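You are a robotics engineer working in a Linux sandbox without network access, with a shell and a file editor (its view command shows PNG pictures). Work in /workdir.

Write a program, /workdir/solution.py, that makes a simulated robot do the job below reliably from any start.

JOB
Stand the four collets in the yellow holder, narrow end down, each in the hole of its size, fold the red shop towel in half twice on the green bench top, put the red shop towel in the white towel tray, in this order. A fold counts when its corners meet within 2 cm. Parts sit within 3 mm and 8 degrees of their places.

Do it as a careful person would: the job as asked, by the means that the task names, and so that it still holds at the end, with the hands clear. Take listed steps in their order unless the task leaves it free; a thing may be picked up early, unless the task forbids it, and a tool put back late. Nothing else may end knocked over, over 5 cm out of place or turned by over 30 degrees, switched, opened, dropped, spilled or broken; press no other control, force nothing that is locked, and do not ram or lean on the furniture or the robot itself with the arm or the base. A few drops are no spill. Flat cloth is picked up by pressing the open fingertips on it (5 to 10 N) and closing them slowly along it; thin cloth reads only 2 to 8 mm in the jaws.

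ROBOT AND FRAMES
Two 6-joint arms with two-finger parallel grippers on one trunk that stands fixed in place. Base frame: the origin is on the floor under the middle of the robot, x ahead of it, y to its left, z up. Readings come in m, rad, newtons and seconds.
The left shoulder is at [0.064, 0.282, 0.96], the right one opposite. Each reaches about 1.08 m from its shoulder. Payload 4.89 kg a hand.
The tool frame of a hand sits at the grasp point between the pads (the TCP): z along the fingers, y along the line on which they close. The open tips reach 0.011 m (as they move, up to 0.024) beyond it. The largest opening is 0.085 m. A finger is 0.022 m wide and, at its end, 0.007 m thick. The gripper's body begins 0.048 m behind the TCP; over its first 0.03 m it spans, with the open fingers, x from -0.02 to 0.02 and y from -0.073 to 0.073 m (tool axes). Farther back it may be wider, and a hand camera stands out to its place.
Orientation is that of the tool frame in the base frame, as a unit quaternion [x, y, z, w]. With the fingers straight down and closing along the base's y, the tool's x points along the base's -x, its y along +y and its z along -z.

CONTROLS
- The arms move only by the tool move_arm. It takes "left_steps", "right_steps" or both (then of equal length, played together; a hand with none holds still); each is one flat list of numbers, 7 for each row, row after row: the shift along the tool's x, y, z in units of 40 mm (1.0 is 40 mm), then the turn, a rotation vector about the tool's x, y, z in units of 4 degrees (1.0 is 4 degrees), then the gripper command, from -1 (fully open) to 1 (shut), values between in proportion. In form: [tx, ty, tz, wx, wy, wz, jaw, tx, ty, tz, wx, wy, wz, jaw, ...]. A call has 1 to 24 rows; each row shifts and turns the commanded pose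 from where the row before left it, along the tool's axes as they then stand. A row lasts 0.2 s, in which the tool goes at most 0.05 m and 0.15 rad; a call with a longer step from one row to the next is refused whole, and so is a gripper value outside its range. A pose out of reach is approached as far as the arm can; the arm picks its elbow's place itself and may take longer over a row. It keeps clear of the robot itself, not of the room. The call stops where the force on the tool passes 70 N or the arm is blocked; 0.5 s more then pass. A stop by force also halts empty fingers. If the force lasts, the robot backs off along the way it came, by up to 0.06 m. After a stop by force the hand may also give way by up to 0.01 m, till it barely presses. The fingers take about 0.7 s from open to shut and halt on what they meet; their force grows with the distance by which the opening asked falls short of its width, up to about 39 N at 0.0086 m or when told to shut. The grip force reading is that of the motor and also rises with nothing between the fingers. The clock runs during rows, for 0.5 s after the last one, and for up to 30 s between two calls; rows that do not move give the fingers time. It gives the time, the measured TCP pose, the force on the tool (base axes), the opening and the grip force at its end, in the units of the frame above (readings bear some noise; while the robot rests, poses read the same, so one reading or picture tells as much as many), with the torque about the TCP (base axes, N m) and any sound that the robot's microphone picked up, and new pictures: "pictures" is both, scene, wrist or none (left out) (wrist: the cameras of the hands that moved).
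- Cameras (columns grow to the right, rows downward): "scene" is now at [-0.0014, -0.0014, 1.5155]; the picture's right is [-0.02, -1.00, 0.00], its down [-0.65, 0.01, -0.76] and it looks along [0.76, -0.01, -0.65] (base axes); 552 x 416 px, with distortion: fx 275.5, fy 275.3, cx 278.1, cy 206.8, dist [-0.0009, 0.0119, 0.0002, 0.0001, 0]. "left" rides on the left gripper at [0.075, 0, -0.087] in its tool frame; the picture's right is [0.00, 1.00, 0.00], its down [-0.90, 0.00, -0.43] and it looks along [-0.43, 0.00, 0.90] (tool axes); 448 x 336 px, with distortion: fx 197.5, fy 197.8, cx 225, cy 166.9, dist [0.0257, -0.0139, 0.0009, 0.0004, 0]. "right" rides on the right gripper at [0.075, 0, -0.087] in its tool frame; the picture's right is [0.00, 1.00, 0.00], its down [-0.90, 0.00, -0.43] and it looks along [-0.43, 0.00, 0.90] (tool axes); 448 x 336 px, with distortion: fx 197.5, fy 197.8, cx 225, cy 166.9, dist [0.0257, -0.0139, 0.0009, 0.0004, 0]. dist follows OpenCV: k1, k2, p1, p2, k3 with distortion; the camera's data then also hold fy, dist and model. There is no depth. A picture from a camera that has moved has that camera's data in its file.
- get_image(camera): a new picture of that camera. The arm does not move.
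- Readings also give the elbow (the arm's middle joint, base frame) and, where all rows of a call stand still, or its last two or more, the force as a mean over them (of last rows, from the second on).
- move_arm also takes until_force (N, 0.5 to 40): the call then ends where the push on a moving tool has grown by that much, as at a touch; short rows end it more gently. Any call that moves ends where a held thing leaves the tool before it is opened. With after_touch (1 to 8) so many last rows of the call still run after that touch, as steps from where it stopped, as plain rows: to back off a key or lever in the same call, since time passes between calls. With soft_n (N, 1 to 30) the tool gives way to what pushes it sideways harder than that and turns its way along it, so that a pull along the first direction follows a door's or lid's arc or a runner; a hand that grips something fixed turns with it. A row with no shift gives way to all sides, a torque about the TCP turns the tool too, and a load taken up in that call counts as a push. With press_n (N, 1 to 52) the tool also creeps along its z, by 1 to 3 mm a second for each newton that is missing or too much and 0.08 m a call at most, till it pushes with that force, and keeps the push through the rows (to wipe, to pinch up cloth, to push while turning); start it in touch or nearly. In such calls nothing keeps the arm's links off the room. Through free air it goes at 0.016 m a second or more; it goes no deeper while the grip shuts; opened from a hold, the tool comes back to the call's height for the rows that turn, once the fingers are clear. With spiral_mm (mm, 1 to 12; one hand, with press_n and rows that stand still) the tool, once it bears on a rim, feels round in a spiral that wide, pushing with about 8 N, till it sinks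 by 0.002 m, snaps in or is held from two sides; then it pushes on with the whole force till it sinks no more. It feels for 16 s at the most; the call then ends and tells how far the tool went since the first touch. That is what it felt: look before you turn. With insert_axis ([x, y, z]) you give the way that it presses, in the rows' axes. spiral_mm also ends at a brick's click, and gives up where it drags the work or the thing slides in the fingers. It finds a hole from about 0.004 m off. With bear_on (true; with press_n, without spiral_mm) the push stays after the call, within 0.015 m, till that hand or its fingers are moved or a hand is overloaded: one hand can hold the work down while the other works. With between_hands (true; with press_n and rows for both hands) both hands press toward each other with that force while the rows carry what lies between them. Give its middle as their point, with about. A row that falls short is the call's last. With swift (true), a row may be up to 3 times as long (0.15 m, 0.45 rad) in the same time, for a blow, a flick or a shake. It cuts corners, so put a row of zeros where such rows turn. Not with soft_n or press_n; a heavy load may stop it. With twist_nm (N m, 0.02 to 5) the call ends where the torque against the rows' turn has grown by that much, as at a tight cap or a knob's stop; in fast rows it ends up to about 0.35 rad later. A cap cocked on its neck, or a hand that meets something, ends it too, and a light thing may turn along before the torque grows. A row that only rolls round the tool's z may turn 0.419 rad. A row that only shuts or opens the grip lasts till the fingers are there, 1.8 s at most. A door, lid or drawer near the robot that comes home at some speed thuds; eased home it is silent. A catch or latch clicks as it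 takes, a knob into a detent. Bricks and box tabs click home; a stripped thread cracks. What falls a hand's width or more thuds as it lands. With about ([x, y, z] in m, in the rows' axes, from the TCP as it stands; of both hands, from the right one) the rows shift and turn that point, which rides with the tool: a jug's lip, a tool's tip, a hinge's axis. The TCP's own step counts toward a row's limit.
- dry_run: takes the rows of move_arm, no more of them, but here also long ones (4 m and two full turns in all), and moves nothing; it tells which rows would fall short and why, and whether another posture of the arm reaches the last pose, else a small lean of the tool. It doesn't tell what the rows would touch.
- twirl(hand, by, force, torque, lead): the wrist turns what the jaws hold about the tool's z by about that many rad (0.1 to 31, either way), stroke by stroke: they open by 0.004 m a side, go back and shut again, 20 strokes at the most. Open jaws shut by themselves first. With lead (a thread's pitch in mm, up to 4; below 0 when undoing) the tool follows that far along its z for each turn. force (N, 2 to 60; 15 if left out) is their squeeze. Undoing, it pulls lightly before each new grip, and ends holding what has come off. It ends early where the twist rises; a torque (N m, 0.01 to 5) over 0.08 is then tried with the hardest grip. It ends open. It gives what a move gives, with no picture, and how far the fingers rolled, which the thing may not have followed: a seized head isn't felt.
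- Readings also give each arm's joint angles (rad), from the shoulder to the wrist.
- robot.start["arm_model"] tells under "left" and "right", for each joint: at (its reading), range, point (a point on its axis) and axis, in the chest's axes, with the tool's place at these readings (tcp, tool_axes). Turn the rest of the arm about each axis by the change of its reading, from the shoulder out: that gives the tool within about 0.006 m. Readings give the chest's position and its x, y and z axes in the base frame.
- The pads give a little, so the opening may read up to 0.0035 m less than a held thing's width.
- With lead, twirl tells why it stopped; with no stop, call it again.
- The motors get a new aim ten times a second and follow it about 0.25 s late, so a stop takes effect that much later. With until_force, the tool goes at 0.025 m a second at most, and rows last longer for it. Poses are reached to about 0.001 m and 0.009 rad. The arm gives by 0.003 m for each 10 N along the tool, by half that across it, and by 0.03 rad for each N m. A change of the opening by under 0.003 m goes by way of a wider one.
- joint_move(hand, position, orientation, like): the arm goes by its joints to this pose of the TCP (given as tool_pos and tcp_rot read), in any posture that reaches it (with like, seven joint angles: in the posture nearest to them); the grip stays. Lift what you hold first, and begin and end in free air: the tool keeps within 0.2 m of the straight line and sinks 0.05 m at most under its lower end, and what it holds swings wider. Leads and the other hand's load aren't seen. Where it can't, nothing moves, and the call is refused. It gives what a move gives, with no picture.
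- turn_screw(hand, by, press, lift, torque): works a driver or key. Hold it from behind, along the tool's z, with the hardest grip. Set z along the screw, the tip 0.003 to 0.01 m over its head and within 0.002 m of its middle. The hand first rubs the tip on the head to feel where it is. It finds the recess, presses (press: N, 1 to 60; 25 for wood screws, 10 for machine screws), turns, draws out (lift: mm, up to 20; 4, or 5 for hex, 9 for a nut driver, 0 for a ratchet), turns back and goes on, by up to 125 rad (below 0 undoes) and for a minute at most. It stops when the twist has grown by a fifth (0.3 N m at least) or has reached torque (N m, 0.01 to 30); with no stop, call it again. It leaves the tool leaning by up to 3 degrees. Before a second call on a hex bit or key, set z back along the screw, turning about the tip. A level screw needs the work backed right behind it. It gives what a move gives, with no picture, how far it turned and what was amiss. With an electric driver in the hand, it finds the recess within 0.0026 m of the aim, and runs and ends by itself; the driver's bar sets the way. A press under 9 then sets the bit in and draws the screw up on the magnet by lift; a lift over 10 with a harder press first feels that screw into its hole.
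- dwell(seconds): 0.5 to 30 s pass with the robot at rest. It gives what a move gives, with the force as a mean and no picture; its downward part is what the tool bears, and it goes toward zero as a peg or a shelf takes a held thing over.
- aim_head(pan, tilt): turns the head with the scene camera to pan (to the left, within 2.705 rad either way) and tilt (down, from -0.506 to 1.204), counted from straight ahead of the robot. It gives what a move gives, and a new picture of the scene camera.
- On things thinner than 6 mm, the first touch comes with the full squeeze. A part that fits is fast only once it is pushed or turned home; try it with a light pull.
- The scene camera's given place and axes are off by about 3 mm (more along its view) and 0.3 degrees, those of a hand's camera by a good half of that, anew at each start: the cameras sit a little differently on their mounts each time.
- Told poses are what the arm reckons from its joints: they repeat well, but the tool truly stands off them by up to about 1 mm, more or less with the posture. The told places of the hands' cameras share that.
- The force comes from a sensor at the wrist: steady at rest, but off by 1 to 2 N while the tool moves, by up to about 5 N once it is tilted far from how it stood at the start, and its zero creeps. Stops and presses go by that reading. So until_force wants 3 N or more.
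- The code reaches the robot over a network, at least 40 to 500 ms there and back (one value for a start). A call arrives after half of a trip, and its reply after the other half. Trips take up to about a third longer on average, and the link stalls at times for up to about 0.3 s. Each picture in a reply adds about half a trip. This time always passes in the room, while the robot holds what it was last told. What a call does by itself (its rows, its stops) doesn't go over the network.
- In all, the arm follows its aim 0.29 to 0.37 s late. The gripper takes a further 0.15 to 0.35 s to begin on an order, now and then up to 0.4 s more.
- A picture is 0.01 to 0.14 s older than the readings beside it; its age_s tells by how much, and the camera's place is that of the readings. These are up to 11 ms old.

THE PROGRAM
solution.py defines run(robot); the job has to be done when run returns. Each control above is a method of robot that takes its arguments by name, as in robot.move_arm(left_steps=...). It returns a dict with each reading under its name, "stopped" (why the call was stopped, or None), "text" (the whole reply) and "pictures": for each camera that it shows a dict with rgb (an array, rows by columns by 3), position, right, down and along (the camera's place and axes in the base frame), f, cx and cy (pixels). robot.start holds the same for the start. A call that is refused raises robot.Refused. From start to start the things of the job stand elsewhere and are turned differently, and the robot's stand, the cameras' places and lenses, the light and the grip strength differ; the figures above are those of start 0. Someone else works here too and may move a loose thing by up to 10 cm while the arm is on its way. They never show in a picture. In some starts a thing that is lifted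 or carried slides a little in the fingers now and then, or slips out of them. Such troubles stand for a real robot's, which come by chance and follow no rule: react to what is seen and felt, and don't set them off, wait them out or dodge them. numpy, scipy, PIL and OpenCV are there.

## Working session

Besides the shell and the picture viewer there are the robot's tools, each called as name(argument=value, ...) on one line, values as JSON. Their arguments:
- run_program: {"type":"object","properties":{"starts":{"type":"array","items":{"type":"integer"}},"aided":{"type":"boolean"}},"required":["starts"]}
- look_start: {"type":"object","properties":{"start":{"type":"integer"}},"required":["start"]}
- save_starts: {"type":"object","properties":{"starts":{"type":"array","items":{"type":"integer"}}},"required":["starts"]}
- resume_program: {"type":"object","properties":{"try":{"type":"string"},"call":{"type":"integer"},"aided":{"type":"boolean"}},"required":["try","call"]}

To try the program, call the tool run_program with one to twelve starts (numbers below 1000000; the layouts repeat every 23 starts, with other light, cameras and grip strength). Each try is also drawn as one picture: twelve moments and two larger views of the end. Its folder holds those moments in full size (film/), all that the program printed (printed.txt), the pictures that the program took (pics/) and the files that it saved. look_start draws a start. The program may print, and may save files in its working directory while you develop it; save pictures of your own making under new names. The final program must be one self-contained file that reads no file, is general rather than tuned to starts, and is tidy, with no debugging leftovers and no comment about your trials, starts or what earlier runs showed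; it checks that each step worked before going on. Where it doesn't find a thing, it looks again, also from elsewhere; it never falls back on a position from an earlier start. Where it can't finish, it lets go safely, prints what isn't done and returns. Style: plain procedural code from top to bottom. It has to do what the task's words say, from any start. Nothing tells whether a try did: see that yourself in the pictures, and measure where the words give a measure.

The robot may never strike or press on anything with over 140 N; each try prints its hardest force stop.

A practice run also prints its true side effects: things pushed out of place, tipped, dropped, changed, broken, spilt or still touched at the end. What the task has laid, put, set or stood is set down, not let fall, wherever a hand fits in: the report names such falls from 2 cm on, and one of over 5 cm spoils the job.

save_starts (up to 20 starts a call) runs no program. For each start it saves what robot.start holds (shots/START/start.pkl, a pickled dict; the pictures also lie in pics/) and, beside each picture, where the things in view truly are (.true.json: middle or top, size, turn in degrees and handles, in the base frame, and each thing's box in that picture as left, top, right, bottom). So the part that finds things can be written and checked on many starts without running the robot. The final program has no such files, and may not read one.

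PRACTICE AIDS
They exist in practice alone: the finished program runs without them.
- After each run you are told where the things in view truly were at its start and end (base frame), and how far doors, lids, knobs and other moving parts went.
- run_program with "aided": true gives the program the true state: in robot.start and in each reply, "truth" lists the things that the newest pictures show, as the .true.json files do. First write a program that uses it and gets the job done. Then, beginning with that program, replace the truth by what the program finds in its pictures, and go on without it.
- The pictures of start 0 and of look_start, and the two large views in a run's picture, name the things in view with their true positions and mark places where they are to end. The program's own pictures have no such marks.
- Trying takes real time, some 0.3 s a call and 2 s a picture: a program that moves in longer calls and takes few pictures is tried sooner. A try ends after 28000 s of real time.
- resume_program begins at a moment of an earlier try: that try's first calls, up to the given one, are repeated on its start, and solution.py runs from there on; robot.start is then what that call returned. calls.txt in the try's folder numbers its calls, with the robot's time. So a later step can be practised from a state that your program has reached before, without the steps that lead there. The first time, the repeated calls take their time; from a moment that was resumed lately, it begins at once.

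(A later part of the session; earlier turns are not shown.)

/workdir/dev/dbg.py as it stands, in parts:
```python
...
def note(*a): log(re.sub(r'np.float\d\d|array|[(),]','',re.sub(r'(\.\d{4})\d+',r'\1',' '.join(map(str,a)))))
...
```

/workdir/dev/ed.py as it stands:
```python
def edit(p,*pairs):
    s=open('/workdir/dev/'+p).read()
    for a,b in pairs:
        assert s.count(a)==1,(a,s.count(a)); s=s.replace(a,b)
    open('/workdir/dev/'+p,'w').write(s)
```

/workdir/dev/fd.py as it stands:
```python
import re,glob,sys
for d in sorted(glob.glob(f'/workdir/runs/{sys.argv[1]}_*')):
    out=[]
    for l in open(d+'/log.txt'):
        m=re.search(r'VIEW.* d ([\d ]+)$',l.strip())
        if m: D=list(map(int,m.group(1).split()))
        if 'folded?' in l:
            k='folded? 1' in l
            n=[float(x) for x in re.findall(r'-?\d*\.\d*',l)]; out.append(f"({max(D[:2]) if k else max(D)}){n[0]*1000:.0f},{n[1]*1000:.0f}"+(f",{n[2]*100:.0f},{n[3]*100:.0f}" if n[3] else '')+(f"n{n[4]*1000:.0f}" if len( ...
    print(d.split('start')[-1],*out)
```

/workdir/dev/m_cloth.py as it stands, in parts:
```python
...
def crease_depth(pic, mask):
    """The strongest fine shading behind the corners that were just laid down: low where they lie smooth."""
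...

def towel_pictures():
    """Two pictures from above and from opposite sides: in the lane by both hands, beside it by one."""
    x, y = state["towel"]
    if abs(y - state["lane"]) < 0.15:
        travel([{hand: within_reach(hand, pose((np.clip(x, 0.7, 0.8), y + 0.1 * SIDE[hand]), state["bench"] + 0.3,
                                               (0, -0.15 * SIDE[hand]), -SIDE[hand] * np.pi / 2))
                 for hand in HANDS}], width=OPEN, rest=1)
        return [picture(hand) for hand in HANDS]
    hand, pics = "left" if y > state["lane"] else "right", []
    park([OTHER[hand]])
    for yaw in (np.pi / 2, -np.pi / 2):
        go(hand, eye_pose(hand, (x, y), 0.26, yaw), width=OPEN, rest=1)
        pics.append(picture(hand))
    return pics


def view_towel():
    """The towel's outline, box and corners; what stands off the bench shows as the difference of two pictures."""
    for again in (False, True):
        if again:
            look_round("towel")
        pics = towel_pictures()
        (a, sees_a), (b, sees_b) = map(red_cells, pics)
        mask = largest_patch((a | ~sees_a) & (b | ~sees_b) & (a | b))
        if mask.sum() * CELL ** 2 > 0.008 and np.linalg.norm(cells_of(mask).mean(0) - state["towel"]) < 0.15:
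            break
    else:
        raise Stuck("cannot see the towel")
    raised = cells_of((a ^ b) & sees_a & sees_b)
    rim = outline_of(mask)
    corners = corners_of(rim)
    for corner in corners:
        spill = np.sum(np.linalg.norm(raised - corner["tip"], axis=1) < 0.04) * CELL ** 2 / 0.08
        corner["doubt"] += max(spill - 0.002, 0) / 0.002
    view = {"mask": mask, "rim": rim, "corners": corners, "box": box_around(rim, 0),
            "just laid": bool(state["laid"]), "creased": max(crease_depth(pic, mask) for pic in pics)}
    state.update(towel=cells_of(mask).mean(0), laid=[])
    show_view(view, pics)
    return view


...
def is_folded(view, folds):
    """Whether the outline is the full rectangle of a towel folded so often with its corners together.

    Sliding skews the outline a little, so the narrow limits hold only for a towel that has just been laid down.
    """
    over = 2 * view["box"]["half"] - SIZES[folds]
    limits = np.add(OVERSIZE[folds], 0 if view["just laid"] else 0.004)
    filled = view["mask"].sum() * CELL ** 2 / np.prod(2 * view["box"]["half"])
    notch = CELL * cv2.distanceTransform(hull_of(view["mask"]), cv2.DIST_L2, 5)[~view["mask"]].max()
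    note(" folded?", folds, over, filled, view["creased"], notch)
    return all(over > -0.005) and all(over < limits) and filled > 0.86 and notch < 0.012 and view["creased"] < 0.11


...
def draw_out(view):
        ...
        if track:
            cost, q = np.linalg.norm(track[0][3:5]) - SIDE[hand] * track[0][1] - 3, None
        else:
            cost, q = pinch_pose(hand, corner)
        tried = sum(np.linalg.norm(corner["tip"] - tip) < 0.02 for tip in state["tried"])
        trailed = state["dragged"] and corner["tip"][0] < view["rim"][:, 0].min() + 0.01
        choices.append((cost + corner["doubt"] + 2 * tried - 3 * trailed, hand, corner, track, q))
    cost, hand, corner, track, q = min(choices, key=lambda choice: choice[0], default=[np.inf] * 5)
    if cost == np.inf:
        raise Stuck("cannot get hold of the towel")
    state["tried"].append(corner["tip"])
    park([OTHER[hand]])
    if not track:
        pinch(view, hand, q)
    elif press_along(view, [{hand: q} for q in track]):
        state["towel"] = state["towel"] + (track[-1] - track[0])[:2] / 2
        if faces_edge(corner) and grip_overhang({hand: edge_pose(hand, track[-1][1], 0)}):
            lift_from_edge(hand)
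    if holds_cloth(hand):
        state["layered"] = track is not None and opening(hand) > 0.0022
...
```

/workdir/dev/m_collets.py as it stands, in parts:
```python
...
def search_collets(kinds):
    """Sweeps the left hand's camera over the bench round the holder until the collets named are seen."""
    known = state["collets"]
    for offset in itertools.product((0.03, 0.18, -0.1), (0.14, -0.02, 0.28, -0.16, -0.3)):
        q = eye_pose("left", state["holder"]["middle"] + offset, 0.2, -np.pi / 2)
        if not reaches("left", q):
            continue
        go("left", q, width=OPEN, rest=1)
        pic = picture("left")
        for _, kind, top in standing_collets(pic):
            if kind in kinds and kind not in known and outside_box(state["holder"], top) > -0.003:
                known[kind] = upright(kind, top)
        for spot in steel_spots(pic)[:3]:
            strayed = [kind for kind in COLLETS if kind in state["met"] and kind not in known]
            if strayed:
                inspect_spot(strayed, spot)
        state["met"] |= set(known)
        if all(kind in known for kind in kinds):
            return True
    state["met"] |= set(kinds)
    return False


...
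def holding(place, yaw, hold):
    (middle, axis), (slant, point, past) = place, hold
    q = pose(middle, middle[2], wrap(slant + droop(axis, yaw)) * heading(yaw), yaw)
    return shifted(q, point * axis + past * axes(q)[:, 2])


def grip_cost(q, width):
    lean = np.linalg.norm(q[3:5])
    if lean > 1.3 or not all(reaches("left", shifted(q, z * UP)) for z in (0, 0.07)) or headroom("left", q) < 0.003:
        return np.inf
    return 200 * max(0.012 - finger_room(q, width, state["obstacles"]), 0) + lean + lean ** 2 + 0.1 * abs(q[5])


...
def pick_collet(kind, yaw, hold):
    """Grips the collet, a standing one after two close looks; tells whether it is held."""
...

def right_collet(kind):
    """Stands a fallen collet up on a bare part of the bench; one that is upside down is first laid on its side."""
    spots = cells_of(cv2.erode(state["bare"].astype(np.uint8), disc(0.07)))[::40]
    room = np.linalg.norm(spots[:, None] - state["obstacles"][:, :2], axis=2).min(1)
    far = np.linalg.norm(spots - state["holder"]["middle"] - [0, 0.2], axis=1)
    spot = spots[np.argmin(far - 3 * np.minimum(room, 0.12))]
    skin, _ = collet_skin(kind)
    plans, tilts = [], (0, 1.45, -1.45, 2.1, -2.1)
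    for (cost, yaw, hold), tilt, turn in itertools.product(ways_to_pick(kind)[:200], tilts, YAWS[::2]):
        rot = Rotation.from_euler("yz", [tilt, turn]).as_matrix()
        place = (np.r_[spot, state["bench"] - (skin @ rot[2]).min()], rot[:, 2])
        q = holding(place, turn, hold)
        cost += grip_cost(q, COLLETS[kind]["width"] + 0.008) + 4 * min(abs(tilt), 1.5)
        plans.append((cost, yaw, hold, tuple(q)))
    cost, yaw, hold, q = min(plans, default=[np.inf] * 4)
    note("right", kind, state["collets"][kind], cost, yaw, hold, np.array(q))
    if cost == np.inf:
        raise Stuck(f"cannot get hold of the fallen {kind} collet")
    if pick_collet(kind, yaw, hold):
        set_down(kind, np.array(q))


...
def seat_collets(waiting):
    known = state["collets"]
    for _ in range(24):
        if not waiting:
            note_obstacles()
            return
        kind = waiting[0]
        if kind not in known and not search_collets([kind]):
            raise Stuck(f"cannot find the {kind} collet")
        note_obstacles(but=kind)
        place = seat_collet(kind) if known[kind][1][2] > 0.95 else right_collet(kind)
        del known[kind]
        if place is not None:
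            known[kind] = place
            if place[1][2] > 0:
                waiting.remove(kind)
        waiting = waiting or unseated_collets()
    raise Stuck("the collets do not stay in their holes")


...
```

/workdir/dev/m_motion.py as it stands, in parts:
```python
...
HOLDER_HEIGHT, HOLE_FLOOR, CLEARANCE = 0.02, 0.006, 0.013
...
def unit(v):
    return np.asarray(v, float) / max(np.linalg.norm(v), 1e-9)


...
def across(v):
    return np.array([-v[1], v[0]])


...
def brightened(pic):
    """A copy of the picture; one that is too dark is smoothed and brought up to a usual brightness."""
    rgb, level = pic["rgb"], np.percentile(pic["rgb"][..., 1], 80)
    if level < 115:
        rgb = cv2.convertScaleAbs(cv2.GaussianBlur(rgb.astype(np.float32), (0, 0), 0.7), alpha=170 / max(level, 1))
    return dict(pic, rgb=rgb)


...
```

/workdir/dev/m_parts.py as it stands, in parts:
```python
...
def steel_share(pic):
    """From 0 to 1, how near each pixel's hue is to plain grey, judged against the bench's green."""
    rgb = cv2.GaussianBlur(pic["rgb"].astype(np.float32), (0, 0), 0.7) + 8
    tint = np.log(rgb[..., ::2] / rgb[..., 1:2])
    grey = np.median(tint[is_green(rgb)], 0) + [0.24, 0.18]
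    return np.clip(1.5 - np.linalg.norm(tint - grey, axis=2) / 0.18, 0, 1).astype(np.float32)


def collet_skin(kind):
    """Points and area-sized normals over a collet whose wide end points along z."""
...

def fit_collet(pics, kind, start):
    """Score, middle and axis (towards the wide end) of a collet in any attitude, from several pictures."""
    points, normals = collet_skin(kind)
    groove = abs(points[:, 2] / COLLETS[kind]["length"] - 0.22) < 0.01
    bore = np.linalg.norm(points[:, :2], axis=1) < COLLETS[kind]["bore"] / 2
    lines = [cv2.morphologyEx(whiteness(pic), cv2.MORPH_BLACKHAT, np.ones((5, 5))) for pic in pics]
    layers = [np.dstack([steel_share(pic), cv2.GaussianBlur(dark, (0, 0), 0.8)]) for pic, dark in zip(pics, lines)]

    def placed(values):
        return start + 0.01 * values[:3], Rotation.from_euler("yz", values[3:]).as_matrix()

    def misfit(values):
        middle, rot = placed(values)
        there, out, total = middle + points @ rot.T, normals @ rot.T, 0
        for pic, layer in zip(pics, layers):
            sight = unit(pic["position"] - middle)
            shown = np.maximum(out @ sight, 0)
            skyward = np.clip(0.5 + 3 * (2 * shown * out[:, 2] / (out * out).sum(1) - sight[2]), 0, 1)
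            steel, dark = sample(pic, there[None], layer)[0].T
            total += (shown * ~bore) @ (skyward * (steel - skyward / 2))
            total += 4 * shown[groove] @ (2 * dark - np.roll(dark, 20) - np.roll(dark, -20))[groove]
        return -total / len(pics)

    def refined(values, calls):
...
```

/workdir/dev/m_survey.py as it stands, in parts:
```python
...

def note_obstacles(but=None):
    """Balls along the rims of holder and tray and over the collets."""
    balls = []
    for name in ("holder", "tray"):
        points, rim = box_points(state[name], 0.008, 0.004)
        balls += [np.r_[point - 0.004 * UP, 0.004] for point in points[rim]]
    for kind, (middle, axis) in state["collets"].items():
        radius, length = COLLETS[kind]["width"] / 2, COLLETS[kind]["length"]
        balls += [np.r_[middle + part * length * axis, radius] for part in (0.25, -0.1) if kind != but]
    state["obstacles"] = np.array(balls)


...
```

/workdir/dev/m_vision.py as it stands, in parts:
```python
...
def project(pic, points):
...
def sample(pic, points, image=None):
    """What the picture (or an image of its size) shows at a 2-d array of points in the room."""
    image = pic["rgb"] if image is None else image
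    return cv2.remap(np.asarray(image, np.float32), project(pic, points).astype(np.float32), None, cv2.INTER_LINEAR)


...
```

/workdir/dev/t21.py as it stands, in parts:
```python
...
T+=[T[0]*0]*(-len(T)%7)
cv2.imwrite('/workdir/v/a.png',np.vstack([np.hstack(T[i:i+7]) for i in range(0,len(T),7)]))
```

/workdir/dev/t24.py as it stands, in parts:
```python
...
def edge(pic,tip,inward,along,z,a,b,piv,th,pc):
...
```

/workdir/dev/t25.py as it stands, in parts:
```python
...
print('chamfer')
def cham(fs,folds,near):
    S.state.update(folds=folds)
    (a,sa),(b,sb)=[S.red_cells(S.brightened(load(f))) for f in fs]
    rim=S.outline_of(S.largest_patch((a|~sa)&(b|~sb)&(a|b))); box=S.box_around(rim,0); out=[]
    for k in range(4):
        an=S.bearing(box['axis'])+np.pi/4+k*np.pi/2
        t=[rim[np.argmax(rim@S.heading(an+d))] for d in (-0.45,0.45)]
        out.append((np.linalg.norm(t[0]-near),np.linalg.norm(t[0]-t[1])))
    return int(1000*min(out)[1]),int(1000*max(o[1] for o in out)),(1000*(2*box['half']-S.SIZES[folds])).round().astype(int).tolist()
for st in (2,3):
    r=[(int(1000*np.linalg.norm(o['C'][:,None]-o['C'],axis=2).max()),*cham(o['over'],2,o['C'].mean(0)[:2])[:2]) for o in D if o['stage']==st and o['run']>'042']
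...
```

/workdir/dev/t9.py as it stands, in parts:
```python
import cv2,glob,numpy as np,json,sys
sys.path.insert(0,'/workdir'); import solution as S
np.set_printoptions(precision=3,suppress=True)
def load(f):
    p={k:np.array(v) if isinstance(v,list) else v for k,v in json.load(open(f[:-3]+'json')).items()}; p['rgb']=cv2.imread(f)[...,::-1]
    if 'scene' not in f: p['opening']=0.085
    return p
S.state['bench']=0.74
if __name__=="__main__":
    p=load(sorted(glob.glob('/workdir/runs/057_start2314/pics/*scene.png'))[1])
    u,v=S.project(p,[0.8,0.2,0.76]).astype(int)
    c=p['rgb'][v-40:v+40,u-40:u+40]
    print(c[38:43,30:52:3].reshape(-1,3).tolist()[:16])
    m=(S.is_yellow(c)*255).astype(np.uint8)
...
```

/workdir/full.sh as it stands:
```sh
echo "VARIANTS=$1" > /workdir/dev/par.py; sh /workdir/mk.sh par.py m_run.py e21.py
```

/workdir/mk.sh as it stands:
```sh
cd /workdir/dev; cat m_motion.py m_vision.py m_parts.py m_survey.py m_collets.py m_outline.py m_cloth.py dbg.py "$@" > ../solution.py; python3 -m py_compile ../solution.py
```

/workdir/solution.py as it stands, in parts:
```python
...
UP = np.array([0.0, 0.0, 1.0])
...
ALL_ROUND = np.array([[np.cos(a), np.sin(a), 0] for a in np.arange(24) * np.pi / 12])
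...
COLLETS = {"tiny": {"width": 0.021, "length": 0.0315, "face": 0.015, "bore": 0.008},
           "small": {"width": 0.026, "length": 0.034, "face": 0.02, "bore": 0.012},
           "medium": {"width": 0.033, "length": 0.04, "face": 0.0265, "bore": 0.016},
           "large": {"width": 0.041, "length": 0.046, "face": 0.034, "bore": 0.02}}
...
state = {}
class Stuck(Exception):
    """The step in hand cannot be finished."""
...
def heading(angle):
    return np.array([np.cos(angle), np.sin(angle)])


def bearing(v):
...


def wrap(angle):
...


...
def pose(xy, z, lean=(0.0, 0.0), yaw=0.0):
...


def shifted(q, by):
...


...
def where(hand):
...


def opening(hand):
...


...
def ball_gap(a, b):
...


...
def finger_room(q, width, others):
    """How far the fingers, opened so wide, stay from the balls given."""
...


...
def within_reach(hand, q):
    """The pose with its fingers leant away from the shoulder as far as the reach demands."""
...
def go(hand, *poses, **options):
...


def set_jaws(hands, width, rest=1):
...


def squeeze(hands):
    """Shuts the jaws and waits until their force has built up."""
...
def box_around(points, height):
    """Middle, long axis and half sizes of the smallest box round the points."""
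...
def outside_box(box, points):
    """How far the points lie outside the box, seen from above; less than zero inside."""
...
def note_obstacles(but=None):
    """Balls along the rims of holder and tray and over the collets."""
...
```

```bash
cd /workdir/dev; cat > t26.py <<'E'
exec(open('t24.py').read().split('X=[]')[0])
T=[]
for o in D:
    if o['stage']>1 or o['run']<'043' or len(o['tips'])<2: continue
    st=o['stage']; C=o['C']; line=S.unit(o['tips'][0]-o['tips'][1])
    for f,tip,side in zip(o['pics'],o['tips'],(1,-1)):
        p=S.brightened(load(f)); u=-S.across(line); v=-side*line
        c=C[np.argsort(np.linalg.norm(C[:,:2]-tip,axis=1))[:2]]; g=np.linalg.norm(c[0]-c[1])
        par=(0.008,0.045,0.012,0.01,50)
        a,b=edge(p,tip,u,v,.743,*par)+.002,edge(p,tip,v,u,.743,*par)+.002
        if abs(np.hypot(a,b)-g)>0.007 and max(g,np.hypot(a,b))>0.014 or (g<0.013 and np.hypot(a,b)>0.0145):
            m=np.r_[tip,.743]; k=(np.arange(240)-120)*0.0005
            P=np.dstack([m[0]-k[:,None]+0*k,m[1]-k[None]+0*k[:,None],np.full((240,240),m[2])])
            im=np.ascontiguousarray(S.sample(p,P).astype(np.uint8)[...,::-1])
            for x,col in [(c[0],(255,0,0)),(c[1],(255,0,0)),(tip,(0,0,0)),(tip+a*u+b*v,(0,255,255))]: cv2.circle(im,(int(120-(x[1]-m[1])/.0005),int(120-(x[0]-m[0])/.0005)),2,col,-1)
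            cv2.putText(im,"%.0f %s"%(g*1000,f.split('/')[3]),(2,12),0,0.45,(255,255,255),1); T.append(im)
T+=[T[0]*0]*(-len(T)%6)
cv2.imwrite('/workdir/v/a.png',np.vstack([np.hstack(T[i:i+6]) for i in range(0,len(T),6)]))
src=open('t25.py').read(); exec(src[src.index('def cham'):src.index('for st in (2,3)')])
for st in (1,2):
    r=[]
    for o in D:
        if o['stage']==st and o['run']>'042':
            for tip in o['tips']:
                C=o['C']; c=C[np.argsort(np.linalg.norm(C[:,:2]-tip,axis=1))[:2*st]]
                r.append((int(1000*np.linalg.norm(c[:,None]-c,axis=2).max()),cham(o['over'],st,tip)[0]))
    print(st,len(r),sorted(x for x in r if x[1]>12))
E
python3 t26.py
```

```text
1 154 [(2, 13), (2, 15), (5, 16), (6, 14), (6, 16), (6, 21), (7, 17), (8, 16), (9, 17), (11, 16), (14, 16), (16, 20)]
2 146 [(7, 13), (8, 16), (9, 14), (9, 19), (10, 13), (10, 14), (10, 15), (10, 17), (11, 13), (11, 13), (11, 18), (14, 15), (15, 13), (17, 15), (19, 13), (21, 18), (25, 18), (31, 19), (31, 25)]
```

View /workdir/v/a.png

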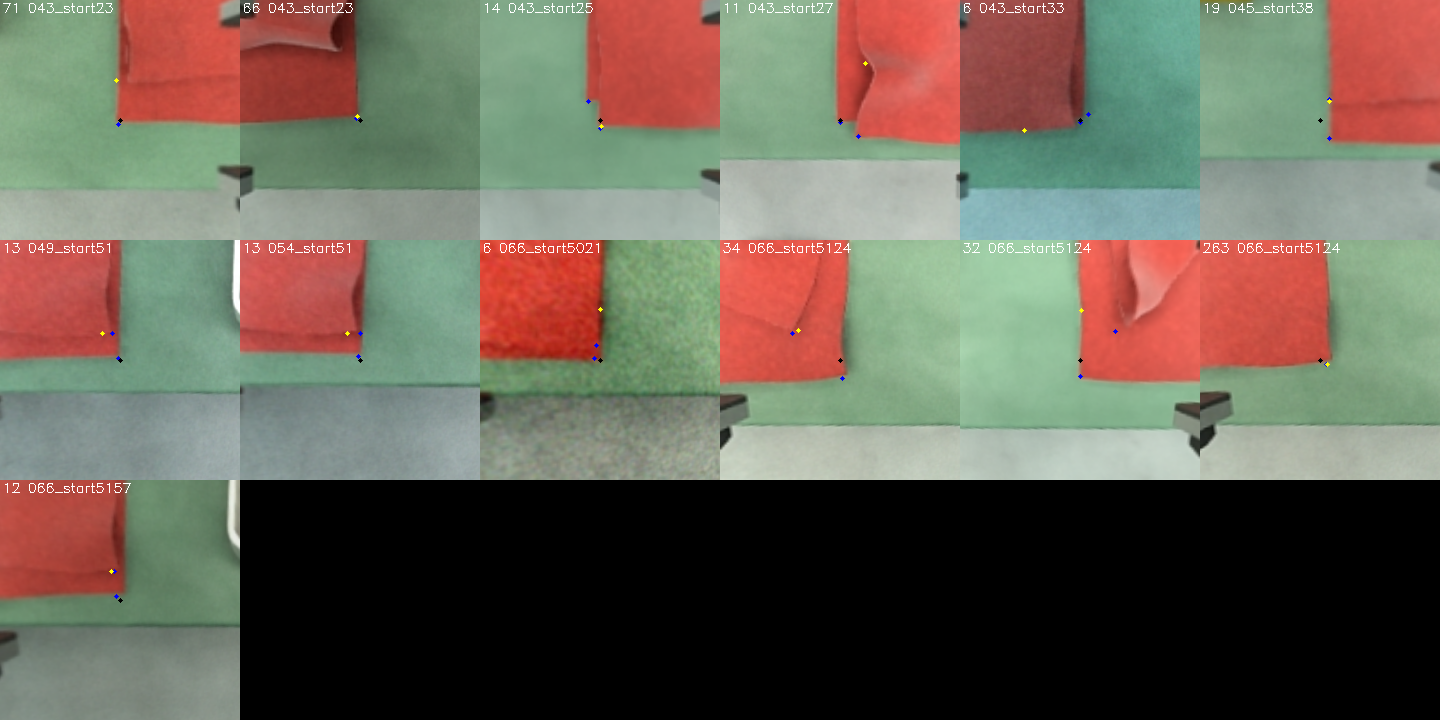

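```bash
cd /workdir; cp solution.py dev/final_075.py; cd dev; python3 - <<'E'
from ed import edit
edit('m_collets.py',
('''def right_collet(kind):
''','''def free_collet(kind, spot):
    """Grips a fallen collet by its sides or by its ends, wherever the fingers fit, and draws it into the open."""
    (middle, axis), collet, grips = state["collets"][kind], COLLETS[kind], []
    for quarter, part in itertools.product(range(4), np.linspace(-0.25, 0.25, 5)):
        yaw, size = wrap(bearing(axis) + quarter * np.pi / 2), collet["length" if quarter % 2 else "width"]
        q = within_reach("left", pose(middle[:2] + part * collet["length"] * heading(yaw),
                                      max(middle[2] - 0.008, state["bench"] + 0.004), yaw=np.clip(yaw, -2.75, 2.75)))
        grips.append((grip_cost(q, size + 0.016) + 2 * abs(part), size, tuple(q)))
    cost, size, q = min(grips)
    if cost == np.inf:
        raise Stuck(f"cannot get hold of the fallen {kind} collet")
    q = np.array(q)

    def merit(way):
        gaps = [min(0.02, finger_room(shifted(q, part * way), size + 0.016, state["obstacles"]),
                    ball_gap(np.r_[middle + part * way, collet["width"] / 2][None], state["obstacles"]))
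                for part in (0.2, 0.4, 0.7, 1)]
        return sum(gaps) - 0.05 * np.linalg.norm((middle + way)[:2] - spot) - (q[0] + way[0] < state["front"] + 0.06)

    goal = within_reach("left", shifted(q, max(0.06 * ALL_ROUND, key=merit)))
    note("free", kind, cost, size, q, goal)
    go("left", shifted(q, 0.075 * UP), width=size + 0.016, rest=1)
    go("left", q, step=0.005, until_force=5)
    if where("left")[2] < q[2] + 0.008:
        set_jaws(["left"], size + 0.002)
        squeeze(["left"])
        note(" grip", opening("left"))
        go("left", shifted(q, 0.005 * UP), shifted(goal, 0.005 * UP), shifted(goal, -0.012 * UP),
           step=0.004, until_force=6)
        set_jaws(["left"], size + 0.016, rest=2)
    go("left", shifted(where("left"), 0.08 * UP), step=0.02)


def right_collet(kind):
'''),
('''    if cost == np.inf:
        raise Stuck(f"cannot get hold of the fallen {kind} collet")
    if pick_collet(kind, yaw, hold):
''','''    place, width = state["collets"][kind], COLLETS[kind]["width"] + 0.016
    if cost == np.inf or (outside_box(state["holder"], place[0]) > 0
                          and finger_room(holding(place, yaw, hold), width, state["obstacles"]) < 0.002):
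        free_collet(kind, spot)
    elif pick_collet(kind, yaw, hold):
'''),
('''    known = state["collets"]
    for _ in range(24):
        if not waiting:
            note_obstacles()
            return
        kind = waiting[0]
        if kind not in known and not search_collets([kind]):
            raise Stuck(f"cannot find the {kind} collet")
''','''    """Works through the collets named; one that gives trouble waits until the others are out of its way."""
    known, tries = state["collets"], dict.fromkeys(COLLETS, 0)
    while waiting:
        if not all(kind in known for kind in waiting):
            search_collets(waiting)
        kind = min(waiting, key=lambda kind: (kind not in known, tries[kind] // 5))
        if kind not in known or tries[kind] == 15:
            raise Stuck(f"cannot {'seat' if kind in known else 'find'} the {kind} collet")
        tries[kind] += 1
'''),
('''    raise Stuck("the collets do not stay in their holes")
''','''    note_obstacles()
'''))
edit('m_cloth.py',
('''def towel_pictures():''','''def corner_step(rim, box, xy):
    """How far apart the layers end at the box's corner nearest to the place, where each juts out another way."""
    outward = sum(way * np.sign((xy - box["middle"]) @ way) for way in (box["axis"], across(box["axis"])))
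    first, second = (rim[np.argmax(rim @ heading(bearing(outward) + turn))] for turn in (-0.45, 0.45))
    return np.linalg.norm(first - second)


def towel_pictures():'''.replace("outward","diagonal")),
('''    view = {"mask": mask, "rim": rim, "corners": corners, "box": box_around(rim, 0),
            "just laid": bool(state["laid"]), "creased": max(crease_depth(pic, mask) for pic in pics)}
''','''    box = box_around(rim, 0)
    view = {"mask": mask, "rim": rim, "corners": corners, "box": box, "just laid": bool(state["laid"]),
            "creased": max(crease_depth(pic, mask) for pic in pics),
            "stepped": max((corner_step(rim, box, xy) for xy in state["laid"]), default=0)}
'''),
('''view["creased"], notch)
    return all(over > -0.005) and all(over < limits) and filled > 0.86 and notch < 0.012 and view["creased"] < 0.11
''','''view["creased"], notch, float(view["stepped"]))
    return (all(over > -0.005) and all(over < limits) and filled > 0.86 and notch < 0.012
            and view["creased"] < 0.11 and view["stepped"] < 0.019)
'''))
E
sed -i 's/if len(n)>4 else ""))/if len(n)>4 else "")+(f"s{n[5]*1000:.0f}" if len(n)>5 and n[5] else ""))/' fd.py; cat m_run.py e21.py ../mk.sh; ls e*.py; grep -n "def outside_box" -A8 m_*.py; cd ..; sh full.sh '[dict(MOVES=0)]'
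```

```text
# ---------------------------------------------------------------- the job

def let_go():
    """Sets whatever is still held down on the bench, opens the jaws and takes the arms aside."""
    holders = [hand for hand in HANDS if state["jaws"][hand] == 0 and opening(hand) > 0.0006]
    if holders:
        lift_hands(holders, 0.06)
        middle = np.mean([where(hand)[1] for hand in holders])
        depth, height = (0.18, 0.45) if opening(holders[0]) < 0.015 else (0.06, 0.08)
        down = {hand: pose((state["front"] + depth, state["lane"] + where(hand)[1] - middle), state["bench"] + 0.004,
                           yaw=where(hand)[5]) for hand in holders}
        travel([{hand: within_reach(hand, shifted(q, height * UP)) for hand, q in down.items()},
                {hand: within_reach(hand, shifted(q, 0.06 * UP)) for hand, q in down.items()}], step=0.03)
        travel([{hand: within_reach(hand, q) for hand, q in down.items()}], step=0.004, until_force=4)
        set_jaws(holders, 0.06, rest=2)
    lift_hands(HANDS, 0.08)
    set_jaws(HANDS, OPEN)
    park(HANDS)


def run(robot):
    state.clear()
    state.update({"robot": robot, "reading": robot.start, "jaws": dict.fromkeys(HANDS, OPEN), "camera error": {},
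                  "bench": BENCH_HEIGHT, "collets": {}, "met": set(), "folds": 0, "dragged": False,
                  "layered": False, "open side": 1, "tried": [], "laid": []})
    begin(robot)  # DEBUG
    to_do = ["stand the collets in the holder", "fold the towel twice and put it in the tray"]
    try:
        survey()
        note("lane", state["lane"], state["front"], state["bench"])
        stand_collets()
        first = to_do.pop(0)
        fold_and_stow_towel()
        to_do = [first]
        park(HANDS)
        seat_collets(unseated_collets())
        print("Done: the collets stand in the holder and the folded towel lies in the tray.")
        note("DONE")
    except (Stuck, robot.Refused, ValueError, IndexError) as trouble:
        print(f"Not done: {'; '.join(to_do)} ({trouble}).")
        note("STUCK", trouble)
    let_go()
_begin=begin
def begin(robot):
    _begin(robot); k=int(round(robot.start["left_tool_pos"][0]*1e4))%len(VARIANTS); globals().update(VARIANTS[k]); log("X var",k)
cd /workdir/dev; cat m_motion.py m_vision.py m_parts.py m_survey.py m_collets.py m_outline.py m_cloth.py dbg.py "$@" > ../solution.py; python3 -m py_compile ../solution.py
e1.py
e10.py
e11.py
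e12.py
e13.py
e14.py
e15.py
e16.py
e17.py
e18.py
e19.py
e2.py
e20.py
e21.py
e22.py
e23.py
e24.py
e25.py
e26.py
e27.py
e3.py
e4.py
e5.py
e6.py
e7.py
e8.py
e9.py
ed.py
end.py
m_survey.py:28:def outside_box(box, points):
m_survey.py-29-    """How far the points lie outside the box, seen from above; less than zero inside."""
m_survey.py-30-    over = abs((np.asarray(points)[..., :2] - box["middle"]) @ np.c_[box["axis"], across(box["axis"])]) - box["half"]
m_survey.py-31-    return np.linalg.norm(np.maximum(over, 0), axis=-1) + np.minimum(over.max(-1), 0)
m_survey.py-32-
m_survey.py-33-
m_survey.py-34-def solid_patch(mask):
m_survey.py-35-    return largest_patch(cv2.morphologyEx(largest_patch(mask).astype(np.uint8), cv2.MORPH_OPEN, disc(0.012)))
m_survey.py-36-
```

resume_program(try="075_start46009", call=44, aided=true)

```text
start 46009: the program ran to its end; ended at 776 s after 284 calls; force stops 0; side effects: none; picture: runs/076_start46009/film.png
truly, at the start (base frame, m): large collet middle [0.827, 0.424, 0.763], turned 132.0 degrees; medium collet middle [0.733, 0.582, 0.76], turned -113.0 degrees; small collet middle [0.661, 0.385, 0.757], turned 69.0 degrees; tiny collet middle [0.981, 0.372, 0.756], turned 125.0 degrees; red shop towel middle [0.878, 0.044, 0.757], its own corners [[0.86, -0.007, 0.741], [0.94, -0.068, 0.753], [0.976, 0.08, 0.741], [0.827, 0.178, 0.741]], 33% lying open; green bench top top [0.97, 0.05, 0.74], turned -90.0 degrees; white towel tray top [0.851, -0.362, 0.744], turned -84.0 degrees
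truly, at the end (base frame, m): large collet middle [0.875, 0.35, 0.769], turned -167.0 degrees; medium collet middle [0.82, 0.349, 0.766], turned -63.0 degrees; small collet middle [0.768, 0.35, 0.763], turned 23.0 degrees; tiny collet middle [0.926, 0.357, 0.75], turned 62.0 degrees; red shop towel middle [0.878, 0.044, 0.757], its own corners [[0.86, -0.007, 0.741], [0.94, -0.068, 0.753], [0.976, 0.08, 0.741], [0.827, 0.178, 0.741]], 33% lying open; white towel tray top [0.851, -0.362, 0.744], turned -84.0 degrees
Not done: stand the collets in the holder; fold the towel twice and put it in the tray (cannot seat the tiny collet).
```

```bash
cd /workdir; grep -v " bore" runs/076_start46009/log.txt | cut -c1-230 | grep -A3 "^[0-9]* right\| fit" | head -40; python3 - <<'E'
from PIL import Image, ImageDraw
import glob, json
fs=sorted(glob.glob('runs/076_start46009/pics/*_left.png'))[-4:]
W=Image.new('RGB',(448*4,336))
for i,f in enumerate(fs):
    im=Image.open(f).convert('RGB'); W.paste(im,(448*(i%4),336*(i//4)))
W.save('v/a.png')
E
```

```text
233  fit tiny 0.3653 {'tiny': 0.3653 [0.918 0.356 0.763] [-0.98  -0.003  0.198]}
233 right tiny [0.918 0.356 0.763] [-0.98  -0.003  0.198] 5.8720 -2.75 0.4555 0.0078 0.013 [0.845 0.539 0.753 0.456 0.    0.   ]
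255  grip 0.0 33.3 [2.3 0.4 3.3]
278  fit tiny 0.3114 {'tiny': 0.3114 [0.925 0.357 0.753] [ 0.207 -0.959  0.192]}
278 right tiny [0.925 0.357 0.753] [ 0.207 -0.959  0.192] 4.9064 1.7832 -0.9771 0.0078 0.0094 [ 0.839  0.532  0.759 -0.    -0.977  1.571]
278 free tiny 1.8795 0.021 [ 0.924  0.361  0.745  0.     0.    -1.358] [ 0.984  0.361  0.745  0.05   0.003 -1.358]
309  fit tiny 0.3000 {'tiny': 0.3000 [0.925 0.357 0.753] [ 0.207 -0.964  0.168]}
309 right tiny [0.925 0.357 0.753] [ 0.207 -0.964  0.168] 4.9882 1.7820 -1.0023 0.0078 0.0091 [ 0.839  0.532  0.76  -0.    -1.002  1.571]
309 free tiny 1.8725 0.021 [ 0.925  0.357  0.745  0.     0.    -1.36 ] [ 0.985  0.357  0.745  0.1    0.006 -1.36 ]
339  fit tiny 0.2975 {'tiny': 0.2975 [0.925 0.357 0.753] [ 0.205 -0.961  0.186]}
339 right tiny [0.925 0.357 0.753] [ 0.205 -0.961  0.186] 4.9050 1.7809 -0.9837 0.0078 0.0093 [ 0.839  0.532  0.759 -0.    -0.984  1.571]
339 free tiny 1.8481 0.021 [ 0.924  0.361  0.745  0.     0.    -1.361] [ 0.984  0.361  0.745  0.05   0.003 -1.361]
369  fit tiny 0.3009 {'tiny': 0.3009 [0.925 0.357 0.754] [ 0.217 -0.961  0.171]}
369 right tiny [0.925 0.357 0.754] [ 0.217 -0.961  0.171] 5.0399 1.7927 -0.9993 0.0078 0.0095 [ 0.839  0.531  0.759 -0.    -0.999  1.571]
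369 free tiny 1.9439 0.021 [ 0.925  0.361  0.746  0.     0.    -1.349] [ 0.985  0.361  0.746  0.05   0.003 -1.349]
399  fit tiny 0.2927 {'tiny': 0.2927 [0.925 0.357 0.752] [ 0.221 -0.958  0.185]}
399 pick small [0.66  0.384 0.758] 0.0261 -0.2617 0.0 0.0085 0.009
415  grip 0.0257 41.3 [-0.2 -0.3  0.5]
422  down [ 0.     0.    -0.     0.     0.    -0.004] [-0.3  0.   1.1] 0.0257
--
482 right tiny [0.925 0.357 0.752] [ 0.221 -0.958  0.185] inf inf inf inf
482 free tiny 3.2746 0.0315 [0.925 0.357 0.745 0.    0.    0.227] [0.968 0.4   0.745 0.    0.    0.227]
507  fit tiny 0.2995 {'tiny': 0.2995 [0.925 0.357 0.754] [ 0.222 -0.957  0.186]}
507 right tiny [0.925 0.357 0.754] [ 0.222 -0.957  0.186] inf inf inf inf
507 free tiny 3.4208 0.0315 [0.925 0.357 0.746 0.    0.    0.228] [0.968 0.399 0.746 0.    0.    0.228]
536  fit tiny 0.2969 {'tiny': 0.2969 [0.925 0.357 0.753] [ 0.202 -0.961  0.188]}
536 right tiny [0.925 0.357 0.753] [ 0.202 -0.961  0.188] inf inf inf inf
536 free tiny 3.2766 0.0315 [0.925 0.357 0.745 0.    0.    0.207] [0.967 0.4   0.745 0.    0.    0.207]
564  fit tiny 0.2911 {'tiny': 0.2911 [0.925 0.357 0.754] [ 0.209 -0.957  0.202]}
564 right tiny [0.925 0.357 0.754] [ 0.209 -0.957  0.202] inf inf inf inf
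564 free tiny 3.3444 0.0315 [0.925 0.357 0.746 0.    0.    0.215] [0.968 0.399 0.746 0.    0.    0.215]
592  fit tiny 0.3022 {'tiny': 0.3022 [0.925 0.357 0.753] [ 0.219 -0.96   0.177]}
592 right tiny [0.925 0.357 0.753] [ 0.219 -0.96   0.177] inf inf inf inf
592 free tiny 3.2939 0.0315 [0.925 0.357 0.745 0.    0.    0.224] [0.968 0.4   0.745 0.    0.    0.224]
621  fit tiny 0.2926 {'tiny': 0.2926 [0.926 0.357 0.753] [ 0.215 -0.956  0.2  ]}
621 right tiny [0.926 0.357 0.753] [ 0.215 -0.956  0.2  ] inf inf inf inf
621 free tiny 3.2488 0.0315 [0.926 0.357 0.745 0.    0.    0.222] [0.968 0.4   0.745 0.    0.    0.222]
649  fit tiny 0.3036 {'tiny': 0.3036 [0.925 0.357 0.754] [ 0.21  -0.961  0.177]}
649 right tiny [0.925 0.357 0.754] [ 0.21  -0.961  0.177] inf inf inf inf
649 free tiny 3.3363 0.0315 [0.925 0.357 0.746 0.    0.    0.216] [0.968 0.4   0.746 0.    0.    0.216]
```

View /workdir/v/a.png

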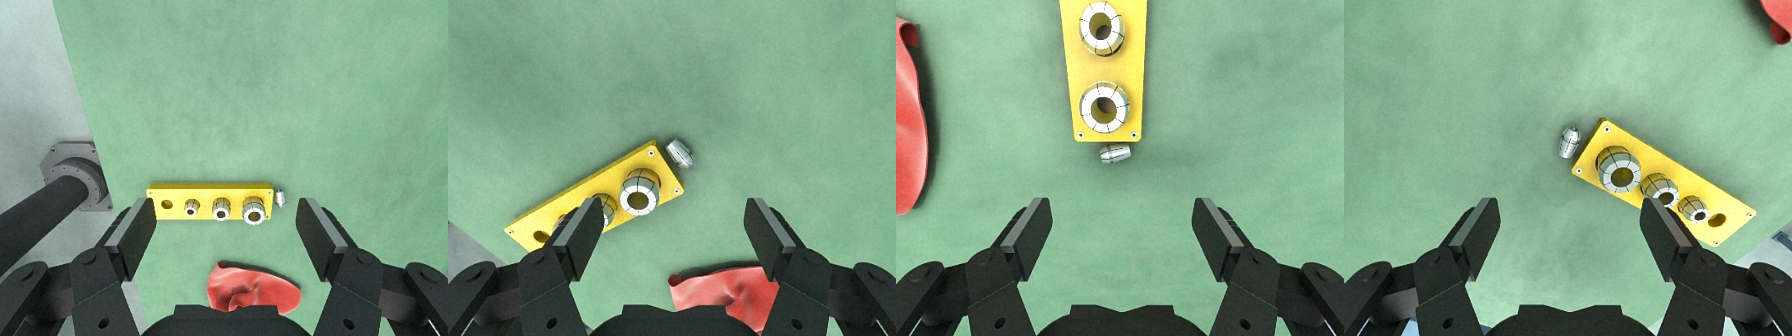

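```bash
cd /workdir/dev; sed -n 1,76p m_survey.py | grep -n "def box_points" -A12; python3 - <<'E'
from ed import edit
edit('m_collets.py',
('''    for quarter, part in itertools.product(range(4), np.linspace(-0.25, 0.25, 5)):
        yaw, size = wrap(bearing(axis) + quarter * np.pi / 2), collet["length" if quarter % 2 else "width"]
        q = within_reach("left", pose(middle[:2] + part * collet["length"] * heading(yaw),
                                      max(middle[2] - 0.008, state["bench"] + 0.004), yaw=np.clip(yaw, -2.75, 2.75)))
        grips.append((grip_cost(q, size + 0.016) + 2 * abs(part), size, tuple(q)))
''','''    for quarter, twist, part in itertools.product(range(4), (0, 0.2, -0.2), np.linspace(-0.25, 0.25, 5)):
        yaw = np.clip(wrap(bearing(axis) + quarter * np.pi / 2 + twist), -2.75, 2.75)
        above = within_reach("left", pose(middle[:2] + part * collet["length"] * heading(yaw),
                                          max(middle[2], state["bench"] + 0.012) + 0.067, yaw=yaw))
        q, size = shifted(above, -0.075 * UP), collet["length" if quarter % 2 else "width"]
        grips.append((grip_cost(q, size + 0.016) + 3 * abs(part) + 2 * abs(twist), size, tuple(q)))
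'''),
('''    place, width = state["collets"][kind], COLLETS[kind]["width"] + 0.016
    if cost == np.inf or (outside_box(state["holder"], place[0]) > 0
                          and finger_room(holding(place, yaw, hold), width, state["obstacles"]) < 0.002):
''','''    if cost == np.inf or (lies_on_bench(kind) and finger_room(
            holding(state["collets"][kind], yaw, hold), COLLETS[kind]["width"] + 0.016, state["obstacles"]) < 0.002):
'''))
edit('m_survey.py',
('''def note_obstacles(but=None):
    """Balls along the rims of holder and tray and over the collets."""
''','''def lies_on_bench(kind):
    middle, axis = state["collets"][kind]
    return abs(axis[2]) < 0.95 and outside_box(state["holder"], middle) > 0


def note_obstacles(but=None):
    """Balls along the rims of holder and tray and over the collets; for a grip low on the bench, all over the holder."""
'''.replace("Balls along the rims of holder and tray and over the collets; for a grip low on the bench, all over the holder.","Balls over the collets and along the rims of holder and tray, or all over these for a grip on the bench.")),
('''        balls += [np.r_[point - 0.004 * UP, 0.004] for point in points[rim]]
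''','''        solid = name == "holder" and but is not None and lies_on_bench(but)
        balls += [np.r_[point - 0.004 * UP, 0.004] for point in points[rim | solid]]
'''))
edit('m_survey.py',("or all over these for a grip on the bench.","for a low grip, all over the holder."))
edit('m_survey.py',("holder and tray, for a low","holder and tray; for a low"))
edit('m_parts.py',
('''def fit_collet(pics, kind, start):
    """Score, middle and axis (towards the wide end) of a collet in any attitude, from several pictures."""
''','''def ground_gap(points):
    """How far the nearest of the points stays from bench and holder; less than zero where it is inside them."""
    holes, heights = np.array(list(state["holes"].values())), points[:, 2] - state["bench"]
    in_hole = np.max(holes[:, 3] - np.linalg.norm(points[:, None, :2] - holes[:, :2], axis=2), 1)
    off_holder = np.max([outside_box(state["holder"], points), heights - HOLDER_HEIGHT,
                         np.minimum(in_hole, heights - HOLE_FLOOR)], 0)
    return min(heights.min(), off_holder.min())


def fit_collet(pics, kind, start):
    """Score, middle and axis (towards the wide end) of a collet at rest in any attitude, from several pictures."""
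'''),
('''        return -total / len(pics)
''','''        return 0.2 * np.tanh(max(abs(ground_gap(there)) - 0.002, 0) / 0.008) - total / len(pics)
'''))
E
grep -n '"holes"' m_survey.py; cd ..; sh full.sh '[dict(MOVES=0)]'; cd dev; cat > t27.py <<'E'
from t9 import *
import time
S.state.update(holder=dict(middle=np.array([0.804,0.35]),axis=np.array([1,0.]),half=np.array([0.108,0.032])),holes={k:np.array([x,0.35,0.76,r]) for k,x,r in zip(S.COLLETS,(0.722,0.768,0.82,0.876),(.0105,.013,.016,.019))})
P='/workdir/runs/075_start46009/pics/'
t=time.time();print(S.fit_collet([load(P+f'{n}_left.png') for n in('062','064','067')],'tiny',np.array([0.92,0.36,0.76])),time.time()-t)
E
python3 t27.py
```

```text
20:def box_points(box, step, inset=0.0):
21-    """A grid over the box's top, and which of its points lie on the rim."""
22-    a, b = np.meshgrid(*(np.linspace(-half, half, int(2 * half / step) + 2) for half in box["half"] - inset))
23-    flat = box["middle"] + np.outer(a, box["axis"]) + np.outer(b, across(box["axis"]))
24-    rim = (abs(a) > a.max() - 1e-6) | (abs(b) > b.max() - 1e-6)
25-    return np.c_[flat, np.full(len(flat), state["bench"] + box["height"])], rim.ravel()
26-
27-
28-def outside_box(box, points):
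29-    """How far the points lie outside the box, seen from above; less than zero inside."""
30-    over = abs((np.asarray(points)[..., :2] - box["middle"]) @ np.c_[box["axis"], across(box["axis"])]) - box["half"]
31-    return np.linalg.norm(np.maximum(over, 0), axis=-1) + np.minimum(over.max(-1), 0)
32-
151:    state["holes"], state["camera error"]["left"] = dict(zip(COLLETS, holes)), error
159:        off, moves = (view[0] - list(state["holes"].values())).ravel(), np.vstack(view[1])
(np.float64(0.3537981817576197), array([0.92 , 0.355, 0.766]), array([-0.978,  0.014,  0.207])) 1.0773491859436035
```

```bash
cd /workdir/dev; cat > t27.py <<'E'
from t9 import *
import time,pickle
from scipy.spatial.transform import Rotation
st=pickle.load(open('/workdir/runs/066_start5157/state_01.pkl','rb')); print(st['holder'],st['holes'])
dy=0.35-st['holder']['middle'][1]; st['holder']['middle'][1]+=dy
for h in st['holes'].values(): h[1]+=dy
S.state.update(st)
P='/workdir/runs/075_start46009/pics/'
pics=[load(P+f'{n}_left.png') for n in('062','064','067')]
r=S.fit_collet(pics,'tiny',np.array([0.92,0.36,0.76])); print(r)
pts,_=S.collet_skin('tiny'); rows=[]
for m,a in (r[1:],(np.array([.922,.356,.75]),S.unit([0.14,-1,0.14]))):
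    rot=Rotation.from_euler('yz',[np.arccos(a[2]),S.bearing(a)]).as_matrix(); T=m+pts@rot.T; print(S.ground_gap(T)); row=[]
    for p in pics:
      for img in (p['rgb'][...,::-1],np.dstack([255*S.steel_share(p)]*3).astype(np.uint8)):
        u,v=S.project(p,[.922,.356,.75]).astype(int); im=cv2.resize(img[v-35:v+35,u-35:u+35],(280,280),interpolation=cv2.INTER_CUBIC)
        h=cv2.convexHull(((S.project(p,T)-[u-35.5,v-35.5])*4).astype(np.int32)); cv2.polylines(im,[h],True,(0,0,255)); row.append(im)
    rows.append(np.hstack(row))
cv2.imwrite('../v/a.png',np.vstack(rows))
E
python3 t27.py
```

```text
{'middle': array([0.798, 0.25 ]), 'axis': array([1.   , 0.001]), 'height': 0.02, 'half': array([0.123, 0.04 ])} {'tiny': array([0.721, 0.25 , 0.761]), 'small': array([0.767, 0.25 , 0.761]), 'medium': array([0.819, 0.25 , 0.761]), 'large': array([0.875, 0.25 , 0.761])}Traceback (most recent call last):
  File "/workdir/dev/t27.py", line 10, in <module>
    r=S.fit_collet(pics,'tiny',np.array([0.92,0.36,0.76])); print(r)
  File "/workdir/solution.py", line 536, in fit_collet
    rough = [refined(np.array([0, 0, 0, tilt, turn]), 50)
             ~~~~~~~^^^^^^^^^^^^^^^^^^^^^^^^^^^^^^^^^^^^^
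  File "/workdir/solution.py", line 534, in refined
    return optimize.minimize(misfit, values, method="Nelder-Mead", options=options)
           ~~~~~~~~~~~~~~~~~^^^^^^^^^^^^^^^^^^^^^^^^^^^^^^^^^^^^^^^^^^^^^^^^^^^^^^^
    res = _minimize_neldermead(fun, x0, args, callback, bounds=bounds,
                               **options)
    fsim[k] = func(sim[k])
              ~~~~^^^^^^^^
    fx = function(np.copy(x), *(wrapper_args + args))
  File "/workdir/solution.py", line 530, in misfit
    return 0.2 * np.tanh(max(abs(ground_gap(there)) - 0.002, 0) / 0.008) - total / len(pics)
                                 ~~~~~~~~~~^^^^^^^
  File "/workdir/solution.py", line 503, in ground_gap
    in_hole = np.max(holes[:, 3] - np.linalg.norm(points[:, None, :2] - holes[:, :2], axis=2), 1)
                     ~~~~~^^^^^^
IndexError: index 3 is out of bounds for axis 1 with size 3
```

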